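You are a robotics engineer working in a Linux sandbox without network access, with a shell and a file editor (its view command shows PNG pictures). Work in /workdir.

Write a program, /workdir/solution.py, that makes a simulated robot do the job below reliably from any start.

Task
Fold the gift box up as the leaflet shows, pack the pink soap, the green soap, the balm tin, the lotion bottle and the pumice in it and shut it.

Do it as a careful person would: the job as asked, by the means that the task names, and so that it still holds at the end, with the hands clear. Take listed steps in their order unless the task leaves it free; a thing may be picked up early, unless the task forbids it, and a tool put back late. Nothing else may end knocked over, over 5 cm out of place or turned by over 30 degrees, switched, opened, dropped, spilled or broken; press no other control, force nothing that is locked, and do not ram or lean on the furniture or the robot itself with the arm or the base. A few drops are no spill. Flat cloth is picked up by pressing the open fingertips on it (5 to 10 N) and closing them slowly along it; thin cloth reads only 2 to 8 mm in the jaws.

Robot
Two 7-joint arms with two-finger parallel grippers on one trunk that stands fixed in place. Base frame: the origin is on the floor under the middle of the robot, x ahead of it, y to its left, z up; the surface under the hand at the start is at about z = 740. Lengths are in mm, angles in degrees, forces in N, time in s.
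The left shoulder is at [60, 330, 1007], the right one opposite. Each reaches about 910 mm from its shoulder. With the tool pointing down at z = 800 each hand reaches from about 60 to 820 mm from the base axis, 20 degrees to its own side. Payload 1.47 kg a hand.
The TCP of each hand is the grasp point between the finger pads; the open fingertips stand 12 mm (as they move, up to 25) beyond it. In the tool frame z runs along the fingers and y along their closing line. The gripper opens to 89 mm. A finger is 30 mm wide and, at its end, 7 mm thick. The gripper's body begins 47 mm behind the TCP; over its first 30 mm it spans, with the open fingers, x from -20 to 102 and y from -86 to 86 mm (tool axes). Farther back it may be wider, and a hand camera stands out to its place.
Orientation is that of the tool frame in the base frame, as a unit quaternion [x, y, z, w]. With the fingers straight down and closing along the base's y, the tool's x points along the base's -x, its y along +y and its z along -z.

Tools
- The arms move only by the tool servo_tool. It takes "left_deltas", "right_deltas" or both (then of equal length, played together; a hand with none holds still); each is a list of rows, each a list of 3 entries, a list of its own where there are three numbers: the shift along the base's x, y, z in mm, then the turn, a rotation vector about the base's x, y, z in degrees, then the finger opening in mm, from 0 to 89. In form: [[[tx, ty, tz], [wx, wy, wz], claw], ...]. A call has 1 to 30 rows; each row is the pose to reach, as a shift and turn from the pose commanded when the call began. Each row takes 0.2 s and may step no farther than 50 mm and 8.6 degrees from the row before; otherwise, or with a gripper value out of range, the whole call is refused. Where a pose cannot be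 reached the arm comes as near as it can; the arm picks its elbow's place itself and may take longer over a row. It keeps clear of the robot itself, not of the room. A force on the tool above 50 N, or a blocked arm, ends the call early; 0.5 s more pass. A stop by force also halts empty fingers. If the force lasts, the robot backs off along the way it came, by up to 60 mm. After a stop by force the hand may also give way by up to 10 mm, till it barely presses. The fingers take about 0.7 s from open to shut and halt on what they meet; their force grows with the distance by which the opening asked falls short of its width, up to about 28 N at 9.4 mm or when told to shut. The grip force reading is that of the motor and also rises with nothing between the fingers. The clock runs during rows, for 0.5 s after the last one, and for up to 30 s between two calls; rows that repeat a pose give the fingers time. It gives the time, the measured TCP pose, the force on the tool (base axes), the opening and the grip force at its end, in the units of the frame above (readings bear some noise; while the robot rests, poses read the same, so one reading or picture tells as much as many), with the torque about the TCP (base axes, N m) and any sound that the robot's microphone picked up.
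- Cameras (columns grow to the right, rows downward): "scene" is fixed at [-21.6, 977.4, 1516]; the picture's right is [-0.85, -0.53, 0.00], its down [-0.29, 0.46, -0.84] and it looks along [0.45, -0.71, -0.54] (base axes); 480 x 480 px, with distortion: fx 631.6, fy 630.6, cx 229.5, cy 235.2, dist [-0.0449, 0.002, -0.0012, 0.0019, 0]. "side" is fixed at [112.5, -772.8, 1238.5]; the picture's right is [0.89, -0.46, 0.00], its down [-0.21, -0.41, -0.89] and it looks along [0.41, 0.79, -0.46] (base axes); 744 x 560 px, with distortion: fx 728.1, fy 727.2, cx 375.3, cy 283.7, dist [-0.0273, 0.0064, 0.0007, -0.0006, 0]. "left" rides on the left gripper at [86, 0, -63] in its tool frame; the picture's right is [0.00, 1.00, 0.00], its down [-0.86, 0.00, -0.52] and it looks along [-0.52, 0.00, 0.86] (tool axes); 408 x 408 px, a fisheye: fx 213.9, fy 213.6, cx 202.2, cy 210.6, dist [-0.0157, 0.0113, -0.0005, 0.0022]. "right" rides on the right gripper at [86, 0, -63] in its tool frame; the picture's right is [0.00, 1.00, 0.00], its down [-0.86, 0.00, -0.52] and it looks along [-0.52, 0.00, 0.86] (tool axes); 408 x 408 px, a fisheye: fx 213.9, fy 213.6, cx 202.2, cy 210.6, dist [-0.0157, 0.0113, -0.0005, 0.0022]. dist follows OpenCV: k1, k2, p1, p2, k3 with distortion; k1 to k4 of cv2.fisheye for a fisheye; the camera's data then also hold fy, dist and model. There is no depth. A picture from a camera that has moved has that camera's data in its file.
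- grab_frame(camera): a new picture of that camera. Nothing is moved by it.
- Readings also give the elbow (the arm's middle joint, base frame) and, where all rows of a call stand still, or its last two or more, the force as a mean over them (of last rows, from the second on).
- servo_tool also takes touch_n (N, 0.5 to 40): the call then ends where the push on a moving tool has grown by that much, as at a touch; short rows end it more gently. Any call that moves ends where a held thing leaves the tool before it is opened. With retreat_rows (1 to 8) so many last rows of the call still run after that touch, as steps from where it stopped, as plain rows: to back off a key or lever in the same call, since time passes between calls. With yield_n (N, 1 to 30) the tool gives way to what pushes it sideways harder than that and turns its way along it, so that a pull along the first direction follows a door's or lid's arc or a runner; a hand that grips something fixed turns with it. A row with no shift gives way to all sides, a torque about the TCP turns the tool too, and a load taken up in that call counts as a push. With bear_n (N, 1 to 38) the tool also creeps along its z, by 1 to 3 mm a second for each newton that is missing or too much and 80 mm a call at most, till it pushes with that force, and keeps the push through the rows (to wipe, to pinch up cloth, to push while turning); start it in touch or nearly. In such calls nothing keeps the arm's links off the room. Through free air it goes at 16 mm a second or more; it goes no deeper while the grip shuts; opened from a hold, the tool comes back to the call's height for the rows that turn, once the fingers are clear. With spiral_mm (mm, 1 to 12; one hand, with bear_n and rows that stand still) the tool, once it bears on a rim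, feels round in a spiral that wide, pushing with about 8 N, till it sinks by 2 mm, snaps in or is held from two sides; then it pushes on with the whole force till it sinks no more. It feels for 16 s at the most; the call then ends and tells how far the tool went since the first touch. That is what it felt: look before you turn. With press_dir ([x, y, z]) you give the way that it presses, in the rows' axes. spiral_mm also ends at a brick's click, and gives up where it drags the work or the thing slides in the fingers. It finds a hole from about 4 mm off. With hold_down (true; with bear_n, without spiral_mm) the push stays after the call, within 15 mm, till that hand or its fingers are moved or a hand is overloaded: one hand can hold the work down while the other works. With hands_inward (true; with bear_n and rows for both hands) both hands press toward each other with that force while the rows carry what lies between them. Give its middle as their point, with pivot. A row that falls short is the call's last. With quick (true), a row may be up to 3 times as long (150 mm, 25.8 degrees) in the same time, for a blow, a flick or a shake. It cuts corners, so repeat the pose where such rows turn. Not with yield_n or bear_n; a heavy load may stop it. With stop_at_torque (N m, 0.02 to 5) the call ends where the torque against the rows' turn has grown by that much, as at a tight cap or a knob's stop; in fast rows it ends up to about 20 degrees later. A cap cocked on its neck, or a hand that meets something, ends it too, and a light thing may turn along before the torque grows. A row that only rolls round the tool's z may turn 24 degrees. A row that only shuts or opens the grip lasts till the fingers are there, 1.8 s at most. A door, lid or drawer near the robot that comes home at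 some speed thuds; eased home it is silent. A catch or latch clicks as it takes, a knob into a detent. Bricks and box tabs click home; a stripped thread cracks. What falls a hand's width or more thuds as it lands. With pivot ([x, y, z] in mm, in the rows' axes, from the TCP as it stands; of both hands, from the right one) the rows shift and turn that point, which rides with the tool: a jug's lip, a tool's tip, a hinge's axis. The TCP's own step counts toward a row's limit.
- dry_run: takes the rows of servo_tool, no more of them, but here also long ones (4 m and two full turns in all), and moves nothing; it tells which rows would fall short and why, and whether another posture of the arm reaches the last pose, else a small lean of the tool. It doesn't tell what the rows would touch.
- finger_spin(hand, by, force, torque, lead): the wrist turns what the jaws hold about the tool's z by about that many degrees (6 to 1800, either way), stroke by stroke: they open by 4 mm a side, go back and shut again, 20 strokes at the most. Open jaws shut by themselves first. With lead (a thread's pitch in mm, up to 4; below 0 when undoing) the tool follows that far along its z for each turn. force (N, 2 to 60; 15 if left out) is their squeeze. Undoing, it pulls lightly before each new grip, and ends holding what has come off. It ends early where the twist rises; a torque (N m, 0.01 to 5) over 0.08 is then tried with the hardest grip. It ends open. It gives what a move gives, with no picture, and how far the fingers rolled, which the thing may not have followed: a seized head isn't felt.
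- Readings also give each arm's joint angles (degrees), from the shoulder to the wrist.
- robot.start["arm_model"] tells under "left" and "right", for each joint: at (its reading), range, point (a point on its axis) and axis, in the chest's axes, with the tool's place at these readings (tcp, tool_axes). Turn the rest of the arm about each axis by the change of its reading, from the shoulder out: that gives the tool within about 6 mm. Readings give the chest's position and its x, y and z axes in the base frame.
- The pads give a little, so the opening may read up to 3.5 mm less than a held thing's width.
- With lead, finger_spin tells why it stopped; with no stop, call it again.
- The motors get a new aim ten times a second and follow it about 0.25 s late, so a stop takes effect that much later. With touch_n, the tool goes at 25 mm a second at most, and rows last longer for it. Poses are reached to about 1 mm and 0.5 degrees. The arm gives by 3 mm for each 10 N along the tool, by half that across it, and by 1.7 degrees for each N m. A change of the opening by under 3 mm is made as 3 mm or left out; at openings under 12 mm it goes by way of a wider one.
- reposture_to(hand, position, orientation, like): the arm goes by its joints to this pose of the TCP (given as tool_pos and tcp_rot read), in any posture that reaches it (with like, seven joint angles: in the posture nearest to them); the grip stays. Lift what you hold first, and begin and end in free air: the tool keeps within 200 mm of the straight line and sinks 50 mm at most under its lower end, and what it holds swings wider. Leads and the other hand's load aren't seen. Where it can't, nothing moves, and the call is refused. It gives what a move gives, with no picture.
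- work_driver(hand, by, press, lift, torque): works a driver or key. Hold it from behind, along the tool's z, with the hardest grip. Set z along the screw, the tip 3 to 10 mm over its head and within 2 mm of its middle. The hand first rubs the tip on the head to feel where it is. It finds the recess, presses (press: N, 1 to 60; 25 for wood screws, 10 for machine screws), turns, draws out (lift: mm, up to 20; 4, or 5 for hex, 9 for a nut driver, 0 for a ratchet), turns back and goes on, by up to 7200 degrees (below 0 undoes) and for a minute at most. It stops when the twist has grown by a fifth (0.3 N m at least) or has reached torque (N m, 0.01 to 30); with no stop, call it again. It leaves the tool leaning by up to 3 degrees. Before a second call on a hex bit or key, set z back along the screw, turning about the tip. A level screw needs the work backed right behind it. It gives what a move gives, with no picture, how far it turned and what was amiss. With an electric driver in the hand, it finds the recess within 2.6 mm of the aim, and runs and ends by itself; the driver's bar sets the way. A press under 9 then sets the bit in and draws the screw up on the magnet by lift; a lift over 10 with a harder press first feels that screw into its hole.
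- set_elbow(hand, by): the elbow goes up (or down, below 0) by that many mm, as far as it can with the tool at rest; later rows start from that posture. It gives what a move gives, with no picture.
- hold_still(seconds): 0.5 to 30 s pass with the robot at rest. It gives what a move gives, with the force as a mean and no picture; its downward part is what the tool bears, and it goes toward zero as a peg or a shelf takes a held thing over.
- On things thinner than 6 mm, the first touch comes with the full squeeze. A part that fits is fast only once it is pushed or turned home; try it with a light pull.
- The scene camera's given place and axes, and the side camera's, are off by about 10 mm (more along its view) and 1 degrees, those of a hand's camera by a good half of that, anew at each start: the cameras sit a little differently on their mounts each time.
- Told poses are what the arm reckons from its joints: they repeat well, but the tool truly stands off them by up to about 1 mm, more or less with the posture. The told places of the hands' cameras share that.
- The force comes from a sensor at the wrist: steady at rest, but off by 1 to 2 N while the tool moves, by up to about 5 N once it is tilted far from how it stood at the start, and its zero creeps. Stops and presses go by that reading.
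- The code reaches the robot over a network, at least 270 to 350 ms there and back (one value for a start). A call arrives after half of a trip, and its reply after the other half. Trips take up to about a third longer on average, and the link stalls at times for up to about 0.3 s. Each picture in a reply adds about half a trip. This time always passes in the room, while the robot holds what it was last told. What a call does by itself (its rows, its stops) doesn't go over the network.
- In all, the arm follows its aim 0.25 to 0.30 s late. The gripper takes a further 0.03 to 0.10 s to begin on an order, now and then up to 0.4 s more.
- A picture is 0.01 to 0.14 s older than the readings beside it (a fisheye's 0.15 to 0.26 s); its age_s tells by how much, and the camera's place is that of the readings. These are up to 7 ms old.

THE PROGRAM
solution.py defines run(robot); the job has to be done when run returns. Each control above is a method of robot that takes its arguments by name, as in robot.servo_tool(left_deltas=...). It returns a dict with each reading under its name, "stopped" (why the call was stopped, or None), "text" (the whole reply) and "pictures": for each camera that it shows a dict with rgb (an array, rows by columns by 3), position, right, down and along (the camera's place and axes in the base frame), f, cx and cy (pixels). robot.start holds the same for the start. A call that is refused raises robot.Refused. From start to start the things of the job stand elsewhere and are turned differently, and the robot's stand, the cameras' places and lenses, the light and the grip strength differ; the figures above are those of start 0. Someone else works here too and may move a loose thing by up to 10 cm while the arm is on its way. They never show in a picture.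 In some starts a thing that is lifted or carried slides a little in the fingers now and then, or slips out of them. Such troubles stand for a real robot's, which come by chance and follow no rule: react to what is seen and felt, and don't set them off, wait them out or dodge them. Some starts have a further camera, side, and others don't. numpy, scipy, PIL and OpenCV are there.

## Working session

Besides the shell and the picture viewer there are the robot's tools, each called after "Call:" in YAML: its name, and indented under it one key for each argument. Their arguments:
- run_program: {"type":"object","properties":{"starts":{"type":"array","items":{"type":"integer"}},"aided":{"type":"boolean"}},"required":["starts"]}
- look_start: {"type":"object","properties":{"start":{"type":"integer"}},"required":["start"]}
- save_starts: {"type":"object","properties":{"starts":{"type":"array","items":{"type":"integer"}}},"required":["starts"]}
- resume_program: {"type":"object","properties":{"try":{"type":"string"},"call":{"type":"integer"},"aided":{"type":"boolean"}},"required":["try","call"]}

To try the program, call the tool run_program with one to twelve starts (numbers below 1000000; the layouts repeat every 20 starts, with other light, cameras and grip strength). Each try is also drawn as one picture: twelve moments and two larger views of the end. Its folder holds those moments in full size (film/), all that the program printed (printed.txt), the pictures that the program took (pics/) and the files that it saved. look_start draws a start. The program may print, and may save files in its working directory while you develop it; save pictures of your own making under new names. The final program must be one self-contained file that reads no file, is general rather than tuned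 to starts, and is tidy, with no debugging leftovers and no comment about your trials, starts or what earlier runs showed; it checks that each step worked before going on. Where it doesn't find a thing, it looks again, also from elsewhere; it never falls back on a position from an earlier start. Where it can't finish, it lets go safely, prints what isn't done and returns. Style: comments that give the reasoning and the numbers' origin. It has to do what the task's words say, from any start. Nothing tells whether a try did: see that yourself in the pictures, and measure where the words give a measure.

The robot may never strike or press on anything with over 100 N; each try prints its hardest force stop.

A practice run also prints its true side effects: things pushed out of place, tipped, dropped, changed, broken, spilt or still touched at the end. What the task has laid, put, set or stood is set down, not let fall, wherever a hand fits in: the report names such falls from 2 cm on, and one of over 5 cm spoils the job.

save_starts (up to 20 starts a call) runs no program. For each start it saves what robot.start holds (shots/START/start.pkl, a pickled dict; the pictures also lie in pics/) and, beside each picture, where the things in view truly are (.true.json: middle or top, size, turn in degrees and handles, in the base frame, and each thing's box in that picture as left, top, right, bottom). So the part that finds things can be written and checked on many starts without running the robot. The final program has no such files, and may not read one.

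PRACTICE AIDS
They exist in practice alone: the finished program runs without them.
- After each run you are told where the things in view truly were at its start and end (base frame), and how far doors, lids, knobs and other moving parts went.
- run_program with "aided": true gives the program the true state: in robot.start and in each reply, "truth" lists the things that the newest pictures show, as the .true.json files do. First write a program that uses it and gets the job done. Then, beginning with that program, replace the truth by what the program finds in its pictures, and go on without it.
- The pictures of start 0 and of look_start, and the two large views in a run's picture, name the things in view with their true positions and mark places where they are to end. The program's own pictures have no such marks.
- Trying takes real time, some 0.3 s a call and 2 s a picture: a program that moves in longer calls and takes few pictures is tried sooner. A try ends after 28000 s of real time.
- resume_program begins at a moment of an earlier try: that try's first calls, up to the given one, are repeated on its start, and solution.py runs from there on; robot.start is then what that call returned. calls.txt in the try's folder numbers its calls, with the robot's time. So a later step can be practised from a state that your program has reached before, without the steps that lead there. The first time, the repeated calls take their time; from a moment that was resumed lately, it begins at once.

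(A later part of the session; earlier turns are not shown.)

View /workdir/m.png

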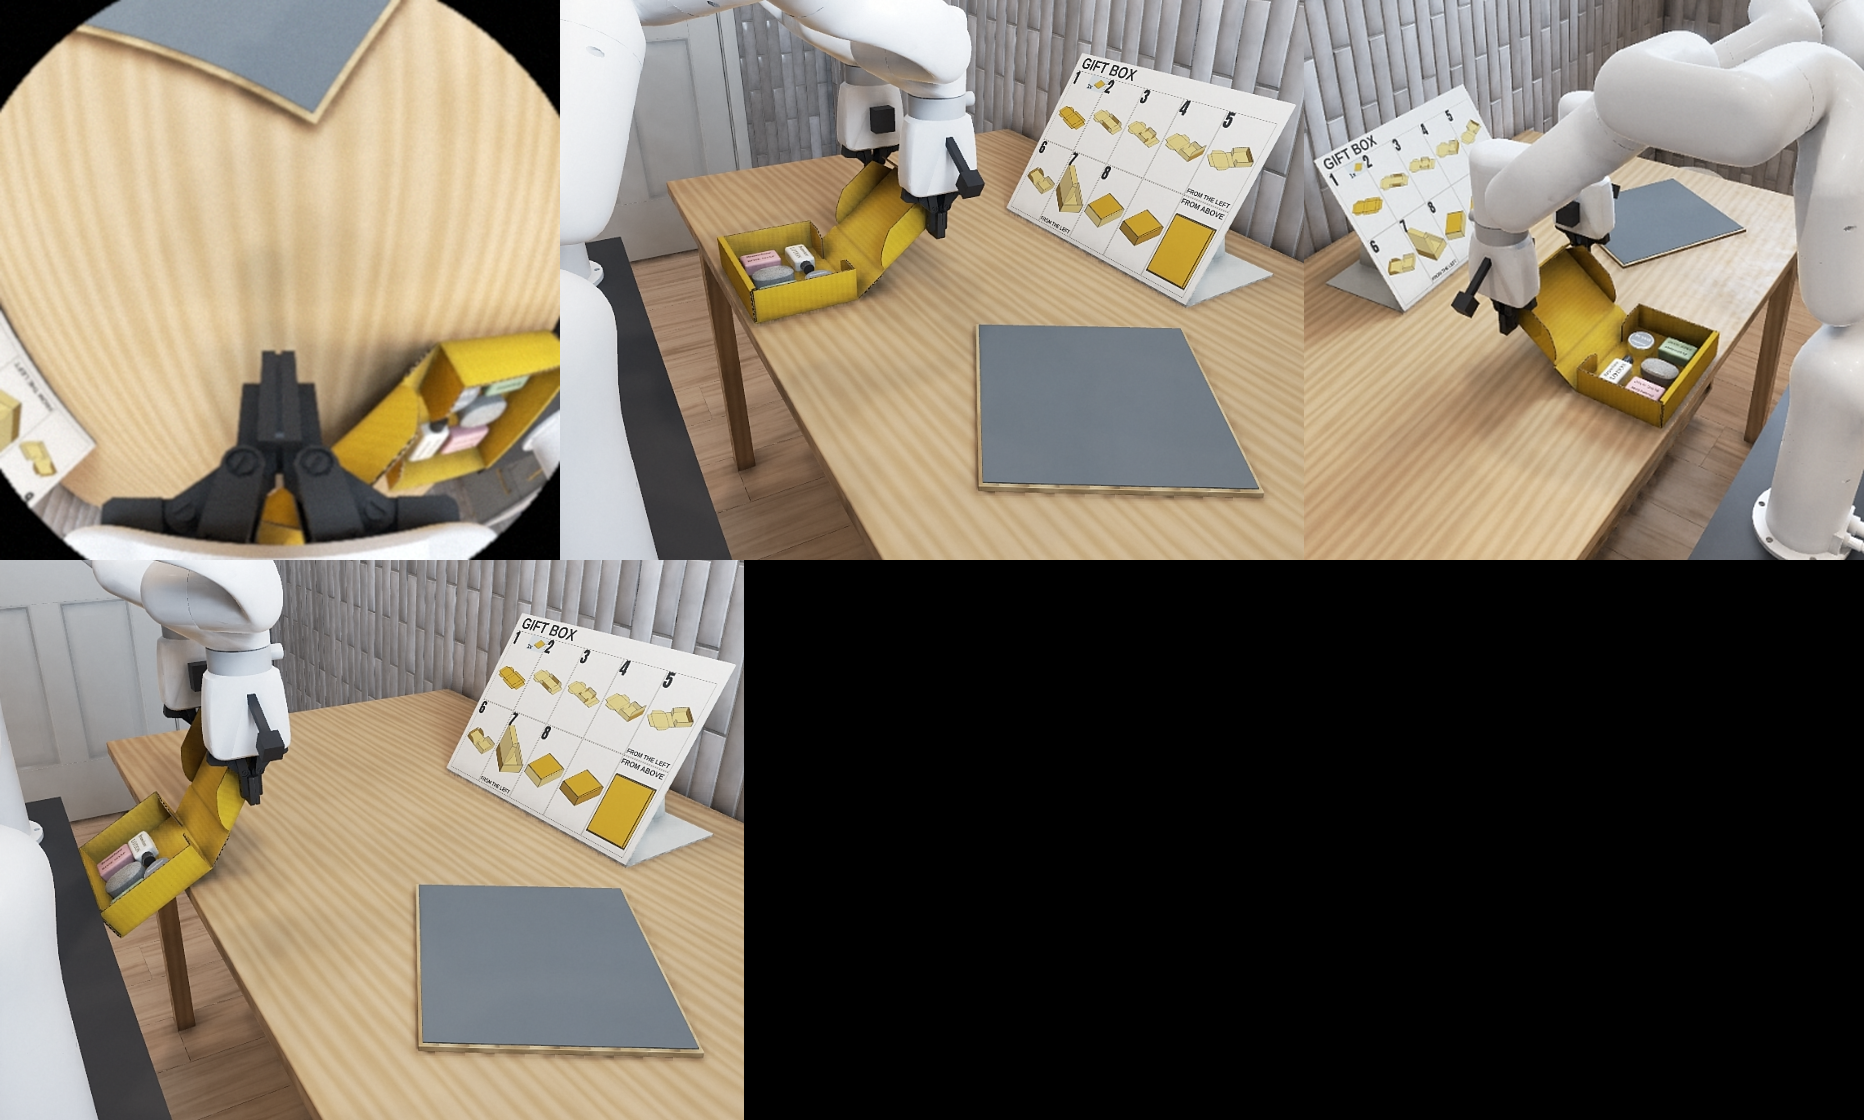

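```bash
cd /workdir; ls; ls dev; ls runs | tail -8; cat dev/base1.py; cat dev/prim.py
```

```text
__pycache__
dev
m.png
m2.png
m_left.png
m_scene.png
m_side.png
pics
runs
shots
solution.py
start0
t_sum.py
arm.py
base0.py
base1.py
cam.py
clear.py
e1.py
e10.py
e11.py
e12.py
e13.py
e14.py
e2.py
e3.py
e4.py
e5.py
e6.py
e7.py
e8.py
e9.py
mk.sh
mont.py
prim.py
t.py
032_start0
033_start0
034_start0
035_start0
036_start0
037_start0
038_start0
039_start0
import numpy as np, math, json
from scipy.spatial.transform import Rotation as Rot
np.set_printoptions(precision=1,suppress=True,linewidth=200)
def rot(v): return Rot.from_rotvec(np.asarray(v,float),degrees=True).as_matrix()
def rvec(R): return Rot.from_matrix(R).as_rotvec(degrees=True)
def U(a): return np.array([math.cos(math.radians(a)),math.sin(math.radians(a)),0.])
Z=np.array([0,0,1.])
FLIP=np.diag([1.,-1.,-1.])
def ori(az,lean=0,toward=0):
    """camera side at azimuth az; the body leans by lean toward azimuth toward"""
    return rot(np.cross(Z,U(toward))*lean)@rot(Z*az)@FLIP
def split(R):
    b=-R[:,2]; ax=np.cross(Z,b); n=np.linalg.norm(ax)
    w=ax/n*math.degrees(math.atan2(n,b[2])) if n>1e-9 else np.zeros(3)
    x=(rot(-w)@R)[:,0]
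    return math.degrees(math.atan2(x[1],x[0])),w
def wrap(a): return (a+180)%360-180
SH={'left':np.array([60,330.]),'right':np.array([60,-330.])}
def tipz(w): return float(np.interp(w,[0,30,45,60,75,89],[23.6,24.3,23.8,22.4,19.3,14.4]))
MODEL0={'arm_model': {'left': {'at': [28.51, -0.99, 3.94, 112.65, 0.12, 68.37, -147.53], 'range': [[-175.0, 175.0], [-116.0, 118.0], [-175.0, 175.0], [-3.0, 181.0], [-175.0, 175.0], [-95.0, 178.0], [-175.0, 175.0]], 'point': [[60.0, 330.0, 0.0], [60.0, 330.0, 0.0], [55.6, 332.4, 293.0], [99.9, 304.2, 293.9], [392.6, 118.1, 239.4], [392.6, 118.1, 239.4], [456.7, 77.4, 142.4]], 'axis': [[0.0, 0.0, -1.0], [0.4774, 0.8787, 0.0], [0.0151, -0.0082, -0.9999], [0.5366, 0.8438, 0.0012], [-0.7845, 0.4983, 0.3692], [0.5359, 0.8443, -0.0008], [0.0009, 0.0003, 1.0]], 'slides': [False, False, False, False, False, False, False], 'tcp': [456.6, 77.3, -7.4], 'tool_axes': [[-1.0, -0.0011, 0.0009], [-0.0011, 1.0, -0.0003], [-0.0009, -0.0003, -1.0]]}, 'right': {'at': [-64.98, -39.73, 48.31, 125.2, 28.64, 84.58, 152.77], 'range': [[-175.0, 175.0], [-116.0, 118.0], [-175.0, 175.0], [-3.0, 181.0], [-175.0, 175.0], [-95.0, 178.0], [-175.0, 175.0]], 'point': [[60.0, -330.0, 0.0], [60.0, -330.0, 0.0], [-19.2, -160.3, 225.3], [27.7, -168.0, 247.7], [353.7, -293.6, 282.5], [353.7, -293.6, 282.5], [421.2, -328.3, 185.4]], 'axis': [[0.0, 0.0, 1.0], [0.9061, 0.423, 0.0], [-0.2704, 0.5792, 0.7691], [0.3598, 0.8017, -0.4773], [0.8856, -0.4545, -0.0958], [0.4565, 0.8897, -0.0002], [-0.0014, 0.0005, -1.0]], 'slides': [False, False, False, False, False, False, False], 'tcp': [421.0, -328.2, 35.6], 'tool_axes': [[-1.0, -0.0011, 0.0014], [-0.0011, 1.0, 0.0005], [-0.0014, 0.0005, -1.0]]}}, 'chest position': [-0.0, 0.2, 1006.9], 'chest axes': [[1.0, -0.0004, 0.0], [0.0004, 1.0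, 0.0], [0.0, 0.0, 1.0]]}
class Rig:
    def __init__(s,robot):
        s.r=robot; s.last=robot.start; s.cmd={}; s.claw={}; s.T={}; s.n=0
        for h in('left','right'):
            s.sync(h); s.claw[h]=min(89,max(0,robot.start[h+'_width']))
            if s.claw[h]<2: s.claw[h]=0
        s.note(robot.start); s.arm={h:Arm(robot.start if 'arm_model' in robot.start else MODEL0,h) for h in SH}; pass
    def note(s,r):
        for t in r.get('truth') or []: s.T[t['name'].replace('gift box ','')]=t
    def sync(s,h): s.cmd[h]=s.pose(h)
    def pose(s,h):
        return np.array(s.last[h+'_tool_pos'],float),Rot.from_quat(s.last[h+'_tcp_rot']).as_matrix()
    def F(s,h): return np.array(s.last[h+'_contact_force'])
    def dense(s,h,way,step,ang):
        out=[]; p0,R0=s.cmd[h]; c0=s.claw[h]
        for p,R,c in way:
            p=p0 if p is None else np.asarray(p,float); R=R0 if R is None else R; c=c0 if c is None else c
            a0,w0=split(R0); a1,w1=split(R); da=wrap(a1-a0)
            if abs(da)>40:
                arm=lambda q: math.degrees(math.atan2(q[1]-SH[h][1],q[0]-SH[h][0]))
                j=s.last[h+'_joint angles'][6]*(1 if h=='left' else -1) if not out else wrap(a0-arm(p0))
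                j1=j+da-(arm(p)-arm(p0))
                if abs(j1)>180: da-=360*np.sign(j1)
            n=max(1,math.ceil(np.linalg.norm(p-p0)/step),math.ceil((math.hypot(da,np.linalg.norm(w1-w0)*1.1))/ang))
            for i in range(1,n+1):
                f=i/n; out.append((p0+(p-p0)*f,rot(w0+(w1-w0)*f)@ori(a0+da*f),c))
            p0,R0,c0=p,R,c
        return out
    def play(s,ways,step=40,ang=8,**kw):
        if len(ways)==1 and step>=10:
            for h,w in ways.items():
                gp=path_gap(s,h,w)
                if gp.min()<25: print('   gap',h,gp.round(0))
                if gp.min()<0: raise Exception('collision')
        D={h:s.dense(h,w,step,ang) for h,w in ways.items()}
        n=max(len(d) for d in D.values())
        for d in D.values(): d+= [d[-1]]*(n-len(d))
        i=0
        while i<n:
            m=min(30,n-i)
            for h,d in D.items():
                for k in range(m):
                    if np.linalg.norm(rvec(d[i+k][1]@s.cmd[h][1].T))>160: m=k; break
            a={h+'_deltas':[[(p-s.cmd[h][0]).tolist(),rvec(R@s.cmd[h][1].T).tolist(),float(c)] for p,R,c in d[i:i+m]] for h,d in D.items()}
            s.last=s.r.servo_tool(**a,**kw); s.note(s.last); i+=m; s.n+=1
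            if s.extra(): print('   ~',s.n,s.extra())
            bad=bool(s.last['stopped']) or 'out of reach' in s.last['text']
            for h,d in D.items():
                s.cmd[h]=d[i-1][:2]; s.claw[h]=d[i-1][2]
                if bad or 'bear_n' in kw: s.sync(h)
            if bad:
                if 'touch_n' not in kw or not s.last['stopped']: print('!!',s.last['stopped'],s.extra())
                break
        return s.last
    def posture(s,h,p,R):
        sg=1 if h=='left' else -1; w=p-R[:,2]*240
        a=math.degrees(math.atan2(w[1]-SH[h][1],w[0]-SH[h][0]))
        return s.arm[h].ik(p,R,[-sg*a,20,0,90,0,70,sg*wrap(split(R)[0]-a)])
    def fly(s,h,p,R):
        p=np.asarray(p,float); q,e=s.posture(h,p,R)
        if e>1: print('!! ik',h,p,q,e)
        s.last=s.r.reposture_to(hand=h,position=p.tolist(),orientation=Rot.from_matrix(R).as_quat().tolist(),like=q.tolist()); s.n+=1
        s.sync(h); s.note(s.last)
    def extra(s):
        return [l for l in s.last['text'].split('\n') if not l.startswith(('left_','right_','chest','time','stopped','stops so')) and 'joints allow' not in l]
    def go(s,h,p=None,R=None,claw=None,**kw): return s.play({h:[(p,R,claw)]},**kw)
    def by(s,h,d,**kw): return s.go(h,s.cmd[h][0]+d,**kw)
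    def say(s,tag,h):
        L=s.last; p,R=s.pose(h)
        print(f"[{s.n}]",tag,h,'t',L['time'],'p',p,'err',p-s.cmd[h][0],'F',L[h+'_contact_force'],'w',L[h+'_width'],L[h+'_gripper_force'],(L['stopped'] or '')[:40])
    def look(s,c):
        r=s.r.grab_frame(camera=c); s.note(r); s.n+=1; return r['pictures'][c]
    def box(s):
        t=s.T['gift box']; return np.array([t['centre'][0],t['centre'][1],740.]),t['yaw']
    def angles(s,tag=''):
        print('   ',tag,' '.join(f"{''.join(w[0] for w in k.split())}={t['now']}" for k,t in s.T.items() if 'now' in t and abs(t['now'])>0.5),s.T['gift box']['centre'],s.T['gift box']['yaw'],s.T['gift box']['tilt'])
TABLE=740.
def sind(a): return math.sin(math.radians(a))
def cosd(a): return math.cos(math.radians(a))
class Box:
    def __init__(s,c,yaw): s.c=np.array([c[0],c[1],TABLE]); s.yaw=yaw; s.X=U(yaw); s.Y=U(yaw+90)
    def at(s,x,y,z=0): return s.c+x*s.X+y*s.Y+z*Z
    def dir(s,a): return U(s.yaw+a)
    def local(s,p): d=np.asarray(p)-s.c; return np.array([d@s.X,d@s.Y,d[2]])
    def ori(s,az,lean=0,toward=0): return ori(s.yaw+az,lean,s.yaw+toward)
def truebox(g):
    t=g.T['gift box']; yaw=t['yaw']
    return Box(t['centre'],yaw)
TIP=23.6
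def tcp(tip,R,w=0): return np.asarray(tip)-R[:,2]*tipz(w)
def tip(g,h):
    p,R=g.pose(h); return p+R[:,2]*tipz(g.claw[h])
SIDE={'left':-1,'right':1}
def travel(g,h,t,R,w=0,z=130):
    """up, over and down to the fingertip place t"""
    p0,R0=g.cmd[h]; p=tcp(t,R,w); zs=TABLE+z+TIP
    top=max(p[2],zs)
    g.play({h:[(np.r_[p0[:2],max(p0[2],zs)],R0,None),(np.r_[p[:2],top],R,w)]+[(p+Z*d,R,w) for d in (42,20,7,0) if p[2]+d<top or d==0]})
def slide(g,b,goal,h='left',at=(0,50)):
    d=wrap(goal.yaw-b.yaw); az=-d/2
    R=ori(az)
    travel(g,h,b.at(*at,12),R,80)
    g.by(h,-Z*16,touch_n=3,step=3); g.say('touch',h)
    g.by(h,-Z*3); g.say('press',h)
    p=g.cmd[h][0]; q=goal.at(*at); q[2]=p[2]
    g.go(h,q,ori(az+d),step=15,ang=4); g.say('slid',h)
    g.by(h,Z*40); g.angles()
def hold(g,h,b,x,y,az,lean,toward,force=28,z=130):
    R=b.ori(az,lean,toward)
    travel(g,h,b.at(x,y,16),R,0,z)
    g.by(h,-Z*20,touch_n=3,step=3); p0=g.pose(h)[0]; g.angles('touched')
    g.play({h:[(None,None,None)]*8},bear_n=force,hold_down=True,press_dir=[0,0,-1],yield_n=1); g.say(f'hold {g.pose(h)[0]-p0}',h); g.angles()
def release(g,h,up=100):
    g.sync(h); g.by(h,Z*up); g.sync(h)
def press_to(g,h,target,n,tries=2,tol=0.7):
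    """go on along n until the measured fingertip is at target"""
    for i in range(tries):
        e=(target-tip(g,h))@n
        if abs(e)<tol: break
        g.by(h,n*e,step=4)
def raise_edge(g,h,b,hinge,out,L,push,to=42,az=None,half=15.):
    n=b.dir(out); R=b.ori(out if az is None else az); H=b.at(*hinge)
    P=lambda r,z:tcp(H+n*(r+half)+Z*z,R)
    def log(tag): g.say(f'{tag} r {(tip(g,h)-H)@n-half:.1f} z {tip(g,h)[2]-TABLE:.1f} Fn {(g.F(h)-F0)@n:.1f}',h)
    travel(g,h,H+n*(L+half+7)+Z*9,R); F0=g.F(h)
    r=g.by(h,-Z*13,touch_n=2.5,step=2.5); z0=tip(g,h)[2]-TABLE
    log('table')
    g.play({h:[(P(L+6,z0-0.6),R,0),(P(L-6,z0-0.6),R,0)]},step=2.5); log('edge')
    p=g.cmd[h][0]
    way=[(p,R,0)]*3+[(p+n*L*(cosd(t)-1)+Z*L*sind(t),R,0) for t in np.arange(2,to+1,2)]
    g.play({h:way},bear_n=push,press_dir=(-n).tolist()); log('arc'); g.angles()
    return P
def wait(g,s):
    g.last=g.r.hold_still(seconds=s); g.note(g.last); g.n+=1
def arc(P,r,a,b,w=0):
    return [(P(r*cosd(t)+1.3*sind(t),1.3+r*sind(t)-1.3*cosd(t)),None,w) for t in np.linspace(a,b,int(abs(b-a)/9)+2)]
def overfold(g,h,b,hinge,out,L,final,hold_s=(),az=None,first=True):
    n=b.dir(out); R=b.ori(out if az is None else az); H=b.at(*hinge)
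    P=lambda r,z:tcp(H+n*(r+15)+Z*z,R); r=0.72*L
    way=[(P(L+6,L*0.8),R,0),(P(L+6,6),R,0),(P(L*0.85,7),R,0),(P(L*0.68,L*0.35),R,0)] if first else []
    g.play({h:way+arc(P,r,55 if first else 45,final)},step=10); g.say('over',h); g.angles()
    for s in hold_s: wait(g,s)
    g.play({h:arc(P,r,final,40)}); g.angles('let go')
def fold_ear(g,h,b,sx,sy,final):
    H=b.at(sx*96.5,-69.6 if sy<0 else 72,14); R=b.ori(0 if sx>0 else 180)
    def P(a,gap=0):
        d=-sx*sind(a)*b.X+sy*cosd(a)*b.Y; n=sx*cosd(a)*b.X+sy*sind(a)*b.Y
        return H+d*34+n*(15+gap)
    travel(g,h,P(0,30),R,z=75)
    g.play({h:[(tcp(P(a),R),R,0) for a in np.linspace(0,final,14)]},step=10); g.say('ear',h); g.angles()
    g.play({h:[(tcp(P(a),R),R,0) for a in np.linspace(final,50,8)]}); g.angles('let go')
def fold_flap(g,h,b,hinge,out,L,final,dwell=0,push=12,half=15.,az=None,part=None,lean=0,toward=0,rr=0.72,back=True,slow=(3,8,13,18,24,32,45),near=False):
    n=b.dir(out); tg=np.cross(Z,n); R=b.ori(out if az is None else az,lean,toward); H=b.at(*hinge)
    P=lambda r,z:tcp(H+n*(r+half)+Z*z,R)
    def log(tag):
        t=tip(g,h); F=g.F(h)-F0
        print(f'  [{g.n}] {tag:6s} r {(t-H)@n-half:5.1f} z {t[2]-TABLE:5.2f} Fn {F@n:5.1f} Fz {F[2]:5.1f} Ft {F@tg:5.1f} ang',[g.T.get(q,{}).get('now') for q in part.split(',')],g.T['gift box']['centre'],g.last['time'])
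    if near: g.go(h,P(L+7,9),R)
    else: travel(g,h,H+n*(L+half+7)+Z*9,R)
    F0=g.F(h)
    g.by(h,-Z*13,touch_n=2.5,step=2.5); z0=tip(g,h)[2]-TABLE; log('table')
    for attempt in range(4):
        g.play({h:[(P(L+6,z0-0.4),R,0),(P(L-4,z0-0.4),R,0)]},step=2.5); log('edge')
        for i in range(4):
            F=g.F(h)-F0; miss=push-(F@n-0.5*max(0,F[2]))
            if miss<2: break
            g.by(h,-n*min(4,miss/2),step=2); log('more')
        p=g.cmd[h][0].copy(); t0=0; ok=True
        for t1 in slow:
            g.play({h:[(p+n*L*(cosd(t)-1)+Z*L*sind(t),R,0) for t in np.linspace(t0,t1,4)[1:]]}); log(f'up {t1}')
            F=g.F(h)-F0; t0=t1
            if F@n<0.25*push: ok=False; break
            p+=-n*np.clip((push-F@n)/2.5,-1.5,2)+tg*np.clip(F@tg/5,-1,1)
        if ok: break
        if attempt==1: raise Exception('no lift')
        g.go(h,P(L+6,tip(g,h)[2]-TABLE),R)
    r=rr*L
    g.play({h:[(P(1.3,r),R,0)]+arc(P,r,90,final)},step=7); log('over')
    if dwell: wait(g,dwell)
    if back: g.play({h:arc(P,r,final,45)}); log('let go'); g.angles()
    return P
def state(g,b,h,tag,parts):
    F=g.F(h); print(f'  [{g.n}] {tag} tip',b.local(tip(g,h)),'F',np.array([F@b.X,F@b.Y,F[2]]),'w',g.last[h+'_width'],' '.join(f"{k}={g.T[k]['now']}" for k in parts if k in g.T),g.T['gift box']['centre'],[l for l in g.last['text'].split('\n') if 'sound' in l or 'click' in l])
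FRONT=['front wall','wall top','inner wall','left side','right side','left front ear','right front ear']
def drag(g,h,b,goal,x,y,az,z=22):
    R=b.ori(az); d=wrap(goal.yaw-b.yaw)
    travel(g,h,b.at(x,y,z),R,36,z=90)
    p=g.cmd[h][0]
    g.go(h,p,R,0); g.say('pinch',h); g.angles()
    q=goal.at(x,y); q[2]=p[2]+1
    g.go(h,q,goal.ori(az),0,step=15,ang=4); g.say('dragged',h); g.angles()
    g.go(h,None,None,30); g.by(h,Z*70); g.angles()
BACK=['back wall','lid','lid flap','left lid wing','right lid wing','left back ear','right back ear','left side','right side']
def state(g,b,h,tag,parts):
    F=g.F(h); print(f'  [{g.n}] {tag} tip',b.local(tip(g,h)),'F',np.array([F@b.X,F@b.Y,F[2]]),' '.join(f"{''.join(w[0] for w in k.split())}={g.T[k]['now']}" for k in parts if k in g.T),g.T['gift box']['centre'],g.T['gift box']['tilt'])
def refold(g,h,b,sx,final):
    sy=1; H=b.at(sx*96.5,72,14); R=b.ori(0 if sx>0 else 180)
    def P(a,gap=0):
        d=-sx*sind(a)*b.X+sy*cosd(a)*b.Y; n=sx*cosd(a)*b.X+sy*sind(a)*b.Y
        return H+d*34+n*(15+gap)
    travel(g,h,P(45),R,z=90)
    g.play({h:[(tcp(P(a),R),R,0) for a in np.linspace(45,final,12)]},step=9); state(g,b,h,'ear',BACK); wait(g,2)
    g.play({h:[(tcp(P(a),R),R,0) for a in np.linspace(final,60,8)]},step=9); state(g,b,h,'let go',BACK); g.by(h,Z*100)
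def pack(g,h,b,name,x,y,az,width):
    t=g.T[name]; c=np.array(t['centre']); arm=math.degrees(math.atan2(c[1]-SH[h][1],c[0]-SH[h][0]))
    a=min((t['yaw'],t['yaw']+180),key=lambda a:abs(wrap(a-arm-70)))
    R=ori(a); w=width+24
    travel(g,h,np.r_[c[:2],752],R,w,z=110); F0=g.F(h)
    g.go(h,None,None,width-10); g.say('grip '+name,h)
    g.by(h,Z*100); print('   weight',g.F(h)-F0,g.T[name]['centre'])
    R=b.ori(az); p=g.cmd[h][0]; q=tcp(b.at(x,y,18),R,width)
    g.play({h:[(np.r_[q[:2],p[2]],R,None),(q+Z*40,R,None),(q+Z*15,R,None),(q,R,None)]}); state(g,b,h,'over',[])
    g.by(h,-Z*16,touch_n=3,step=3); state(g,b,h,'down',[]); g.say('',h)
    g.go(h,None,None,width+6); state(g,b,h,'open',[]); g.by(h,Z*100); g.sync(h)
    print('   ',name,b.local(g.T[name]['centre']),g.T[name]['yaw'],g.T[name]['tilt'],g.T['gift box']['centre'],g.T['gift box']['yaw'])
```

```bash
cd /workdir; cat dev/arm.py dev/clear.py dev/cam.py dev/mk.sh; cat dev/e13.py; cat dev/e14.py; cat dev/e12.py
```

```text
class Arm:
    def __init__(s,start,h):
        m=start['arm_model'][h]; s.h=h
        c=np.array(start['chest position'],float); A=np.array(start['chest axes'],float)
        s.at=np.array(m['at']); s.lim=np.array(m['range'])
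        s.pt=c+np.array(m['point'])@A; s.ax=np.array(m['axis'])@A; s.ax/=np.linalg.norm(s.ax,axis=1)[:,None]
        s.tcp=c+np.array(m['tcp'])@A; s.R=Rot.from_matrix((np.array(m['tool_axes'])@A).T).as_matrix()
    def fk(s,q):
        Rs=Rot.from_rotvec(s.ax*(np.asarray(q)-s.at)[:,None],degrees=True).as_matrix()
        R=np.eye(3); t=np.zeros(3); P=np.zeros((7,3)); A=np.zeros((7,3))
        for i in range(7):
            P[i]=R@s.pt[i]+t; A[i]=R@s.ax[i]
            R=R@Rs[i]; t=P[i]-R@s.pt[i]
        return R@s.tcp+t,R@s.R,P,A
    def ik(s,p,R,q0,n=80):
        q=np.array(q0,float)
        for i in range(n):
            p1,R1,P,A=s.fk(q)
            e=np.r_[p-p1,np.radians(rvec(R@R1.T))*200]
            if np.linalg.norm(e)<0.3: break
            J=np.r_[np.cross(A,p1-P).T,A.T*200]
            dq=np.degrees(J.T@np.linalg.solve(J@J.T+100*np.eye(6),e))
            q=np.clip(q+dq*min(1,15/np.abs(dq).max()),s.lim[:,0]+3,s.lim[:,1]-3)
        return q,np.linalg.norm(e)
def spheres(arm,q,w=0):
    p,R,P,A=arm.fk(q); S=[]
    for s in(-1,1):
        S+=[(0,s*(w/2+3),12,16),(0,s*(w/2+5),-15,17),(0,s*(32+w*0.38),-45,20),(0,s*32,-72,30),(0,s*26,-110,36),(0,s*15,-145,42)]
    S+=[(0,0,-180,42),(0,0,-215,42),(-45,0,-115,28),(94,0,-77,27),(60,0,-100,10)]
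    S=np.array(S,float); out=[np.c_[p+S[:,:3]@R.T,S[:,3]]]
    neck=p-R[:,2]*215
    out.append([[*(P[5]+k*A[5]),52] for k in(-45,0,45)]+[[*((P[5]+neck)/2),45]])
    out.append([[*(P[4]+(P[3]-P[4])*f),58] for f in(.2,.4,.6,.8,1)])
    return np.vstack(out)
def gap(a,b):
    d=np.linalg.norm(a[:,None,:3]-b[None,:,:3],axis=2)-a[:,None,3]-b[None,:,3]
    return d.min()
def path_gap(g,h,way):
    o='left' if h=='right' else 'right'
    other=spheres(g.arm[o],g.last[o+'_joint angles'],g.claw[o]); q=g.last[h+'_joint angles']; out=[]
    for p,R,c in g.dense(h,way,30,8):
        q,e=g.arm[h].ik(p,R,q); out.append(gap(spheres(g.arm[h],q,c),other))
    return np.array(out)
import numpy as np, cv2, json, pickle
from PIL import Image
def project(c, P):
    P=np.asarray(P,float); sh=P.shape[:-1]; P=P.reshape(-1,3)-np.asarray(c['position'])
    x=P@np.asarray(c['right']); y=P@np.asarray(c['down']); z=P@np.asarray(c['along'])
    d=c.get('dist',[0]*5)
    if c.get('model')=='fisheye':
        r=np.hypot(x,y)+1e-12; t=np.arctan2(r,z); t2=t*t
        td=t*(1+t2*(d[0]+t2*(d[1]+t2*(d[2]+t2*d[3]))))
        u=x/r*td; v=y/r*td
    else:
        a=x/z;b=y/z;r2=a*a+b*b;k=1+r2*(d[0]+r2*(d[1]+r2*d[4]))
        u=a*k+2*d[2]*a*b+d[3]*(r2+2*a*a); v=b*k+d[2]*(r2+2*b*b)+2*d[3]*a*b
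    return np.stack([c['f']*u+c['cx'],c.get('fy',c['f'])*v+c['cy']],-1).reshape(sh+(2,))
def rays(c,uv):
    uv=np.asarray(uv,float).reshape(-1,2)
    u=(uv[:,0]-c['cx'])/c['f']; v=(uv[:,1]-c['cy'])/c.get('fy',c['f']); d=c['dist']
    if c['model']=='fisheye':
        td=np.hypot(u,v)+1e-12; t=td.copy()
        for _ in range(20):
            t2=t*t; t=td/(1+t2*(d[0]+t2*(d[1]+t2*(d[2]+t2*d[3]))))
        L=np.stack([u/td*np.sin(t),v/td*np.sin(t),np.cos(t)],1)
    else:
        q=cv2.undistortPoints(np.stack([u,v],1)[:,None],np.eye(3),np.array(d,float))[:,0]
        L=np.c_[q,np.ones(len(q))]; L/=np.linalg.norm(L,axis=1)[:,None]
    return L@np.array([c['right'],c['down'],c['along']])
def onplane(c,uv,z):
    r=rays(c,uv); p=np.asarray(c['position']); return p+r*((z-p[2])/r[:,2])[:,None]
def load(png):
    c=json.load(open(png[:-4]+'.json')); c['rgb']=np.array(Image.open(png).convert('RGB')); return c
def warp(c,origin,ex,ey,w,h,s):
    u,v=np.meshgrid(np.arange(w),np.arange(h))
    P=np.asarray(origin)+u[...,None]/s*np.asarray(ex)+v[...,None]/s*np.asarray(ey)
    q=project(c,P).astype(np.float32)
    return cv2.remap(c['rgb'],q[...,0],q[...,1],cv2.INTER_CUBIC)
#!/bin/bash
cd /workdir/dev; cat base1.py arm.py clear.py prim.py $1 > ../solution.py; python3 -m py_compile ../solution.py
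def run(robot):
    g=Rig(robot); g.look('right'); b=truebox(g)
    g.go('right',[520,-150,900],ori(-90)); g.fly('left',[600,400,900],ori(45))
    hold(g,'right',b,15,178,-60,30,-30,force=34); b=truebox(g)
    g.go('left',b.at(0,330,130),b.ori(90)); g.look('left')
    fold_flap(g,'left',b,(0,260.2),90,40,172,dwell=5,push=13,part='lid flap,lid,back wall',slow=(4,10,18,30,45))
    fold_flap(g,'left',b,(-92,205),180,39,90,push=11,part='left lid wing,lid,back wall',slow=(4,10,18,30,45),back=False)
    g.by('left',-b.X*40); g.by('left',Z*120); g.angles()
    release(g,'right',100); b=truebox(g)
    hold(g,'right',b,40,-10,0,30,0,force=20); b=truebox(g)
    refold(g,'left',b,-1,160)
    release(g,'right',100); g.go('right',b.at(190,150,150),b.ori(0))
    hold(g,'left',b,-20,190,180,30,180,force=30); b=truebox(g); g.look('right')
    fold_flap(g,'right',b,(92,205),0,39,90,push=11,part='right lid wing,lid,back wall',slow=(4,10,18,30,45),back=False)
    g.by('right',b.X*40); g.by('right',Z*120); g.angles()
    release(g,'left',100); b=truebox(g)
    hold(g,'left',b,-30,-20,-90,25,195,force=25); b=truebox(g); h='right'
    refold(g,'right',b,1,156)
    R=b.ori(90,8,90)
    travel(g,h,b.at(100,185,16)-Z*0,R,70,z=90); state(g,b,h,'over wing',BACK)
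    p=tcp(b.at(92,185,16),R)
    g.play({h:[(p,R,40),(p,R,20),(p,R,0)]}); g.go(h,None,None,0); state(g,b,h,'pinched',BACK)
    p0,R0=g.cmd[h]; H=b.at(0,73.6,1.5)
    a0=0
    for a1 in (35,65,80,89):
        g.play({h:[(H+rot(b.X*a)@(p0-H),rot(b.X*a)@R0,0) for a in np.linspace(a0,a1,6)[1:]]},step=12); a0=a1
        state(g,b,h,f'{a1}',BACK)
    wait(g,8)
    g.play({h:[(H+rot(b.X*a)@(p0-H),rot(b.X*a)@R0,0) for a in np.linspace(a0,45,7)[1:]]},step=12); state(g,b,h,'back',BACK)
    g.by(h,b.X*8,claw=70); state(g,b,h,'open',BACK)
    g.by(h,-g.cmd[h][1][:,2]*70); state(g,b,h,'out',BACK)
    release(g,'left',120); g.go('left',[420,480,950],ori(0))
    g.fly(h,[500,-200,950],ori(90)); g.look('right'); b=truebox(g)
    pack(g,h,b,'lotion bottle',-36,33,180,32)
    pack(g,h,b,'balm tin',46,35,-90,44)
    pack(g,h,b,'pink soap',-54,-24,-90,38)
    pack(g,h,b,'green soap',54,-24,-90,38)
    pack(g,h,b,'pumice',0,-22,-90,38)
    g.by(h,Z*60); g.look('scene'); g.look('right'); g.angles()
def run(robot):
    g=Rig(robot); g.look('right'); b=truebox(g); S=100
    SX={'left':-1,'right':1}; R={'left':b.ori(180),'right':b.ori(0)}
    def piv(a):
        if a<=90: return np.array([73.6+(48+S)*cosd(a),2+(48+S)*sind(a)])
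        return np.array([73.6+S*cosd(a),50+S*sind(a)])
    def P(h,a,x,dn=0):
        y,z=piv(a)+dn*np.array([-sind(a),cosd(a)]); return tcp(b.at(SX[h]*(x+15),y,z-15),R[h])
    def both(L,tag,step=9):
        g.play({h:[(P(h,*q),R[h],0) for q in L] for h in SX},step=step)
        for h in SX: state(g,b,h,tag,BACK)
    a0=39.5
    for h in ('right','left'):
        travel(g,h,P(h,a0,134,-14)-Z*23.6,R[h],z=170)
    g.look('left'); g.look('right')
    both([(a0,93.3+39*cosd(t),39*(sind(t)-1)) for t in (40,50,60,70,80,90)],'in')
    both([(a0,90)],'squeeze'); g.look('side'); g.look('scene')
    for a1 in (65,90,105,120,135,145,155,165):
        both([(a,90) for a in np.linspace(a0,a1,5)[1:]],f'{a1}'); a0=a1
        if a1 in (135,165): g.look('side'); g.look('scene'); g.look('right')
    both([(a0,97)],'loose'); both([(a0,115)],'off'); wait(g,2); state(g,b,'left','later',BACK); g.look('scene'); g.look('right')
def run(robot):
    g=Rig(robot); g.look('right'); b=truebox(g); h='left'
    g.by('right',Z*10+b.X*20); g.sync('right')
    g.go('right',b.at(190,-110,90),b.ori(135,35,-20)); g.look('right')
    R=b.ori(90)
    Q=lambda a:tcp(b.at(-10,73.6-116*sind(a)+15+1.3*cosd(a),50+116*cosd(a)+1.3*sind(a)),R)
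    a0=42
    for a1 in (55,65,70,74,78,82,86,90):
        g.play({h:[(Q(a),R,0) for a in np.linspace(a0,a1,4)[1:]]},step=12); a0=a1; state(g,b,h,f'lid {a1}',BACK)
        if a1 in (70,78): g.look('side'); g.look('right')
    g.play({h:[(None,None,None)]*8},bear_n=10,press_dir=[0,0,-1]); state(g,b,h,'press',BACK)
    g.look('side'); g.look('scene'); g.look('right')
    g.by(h,Z*6); g.sync(h); state(g,b,h,'up',BACK)
    g.by(h,Z*60,step=8); state(g,b,h,'up',BACK); wait(g,5); state(g,b,h,'later',BACK)
    g.look('side'); g.look('scene'); g.look('right'); state(g,b,h,'later',BACK)
```

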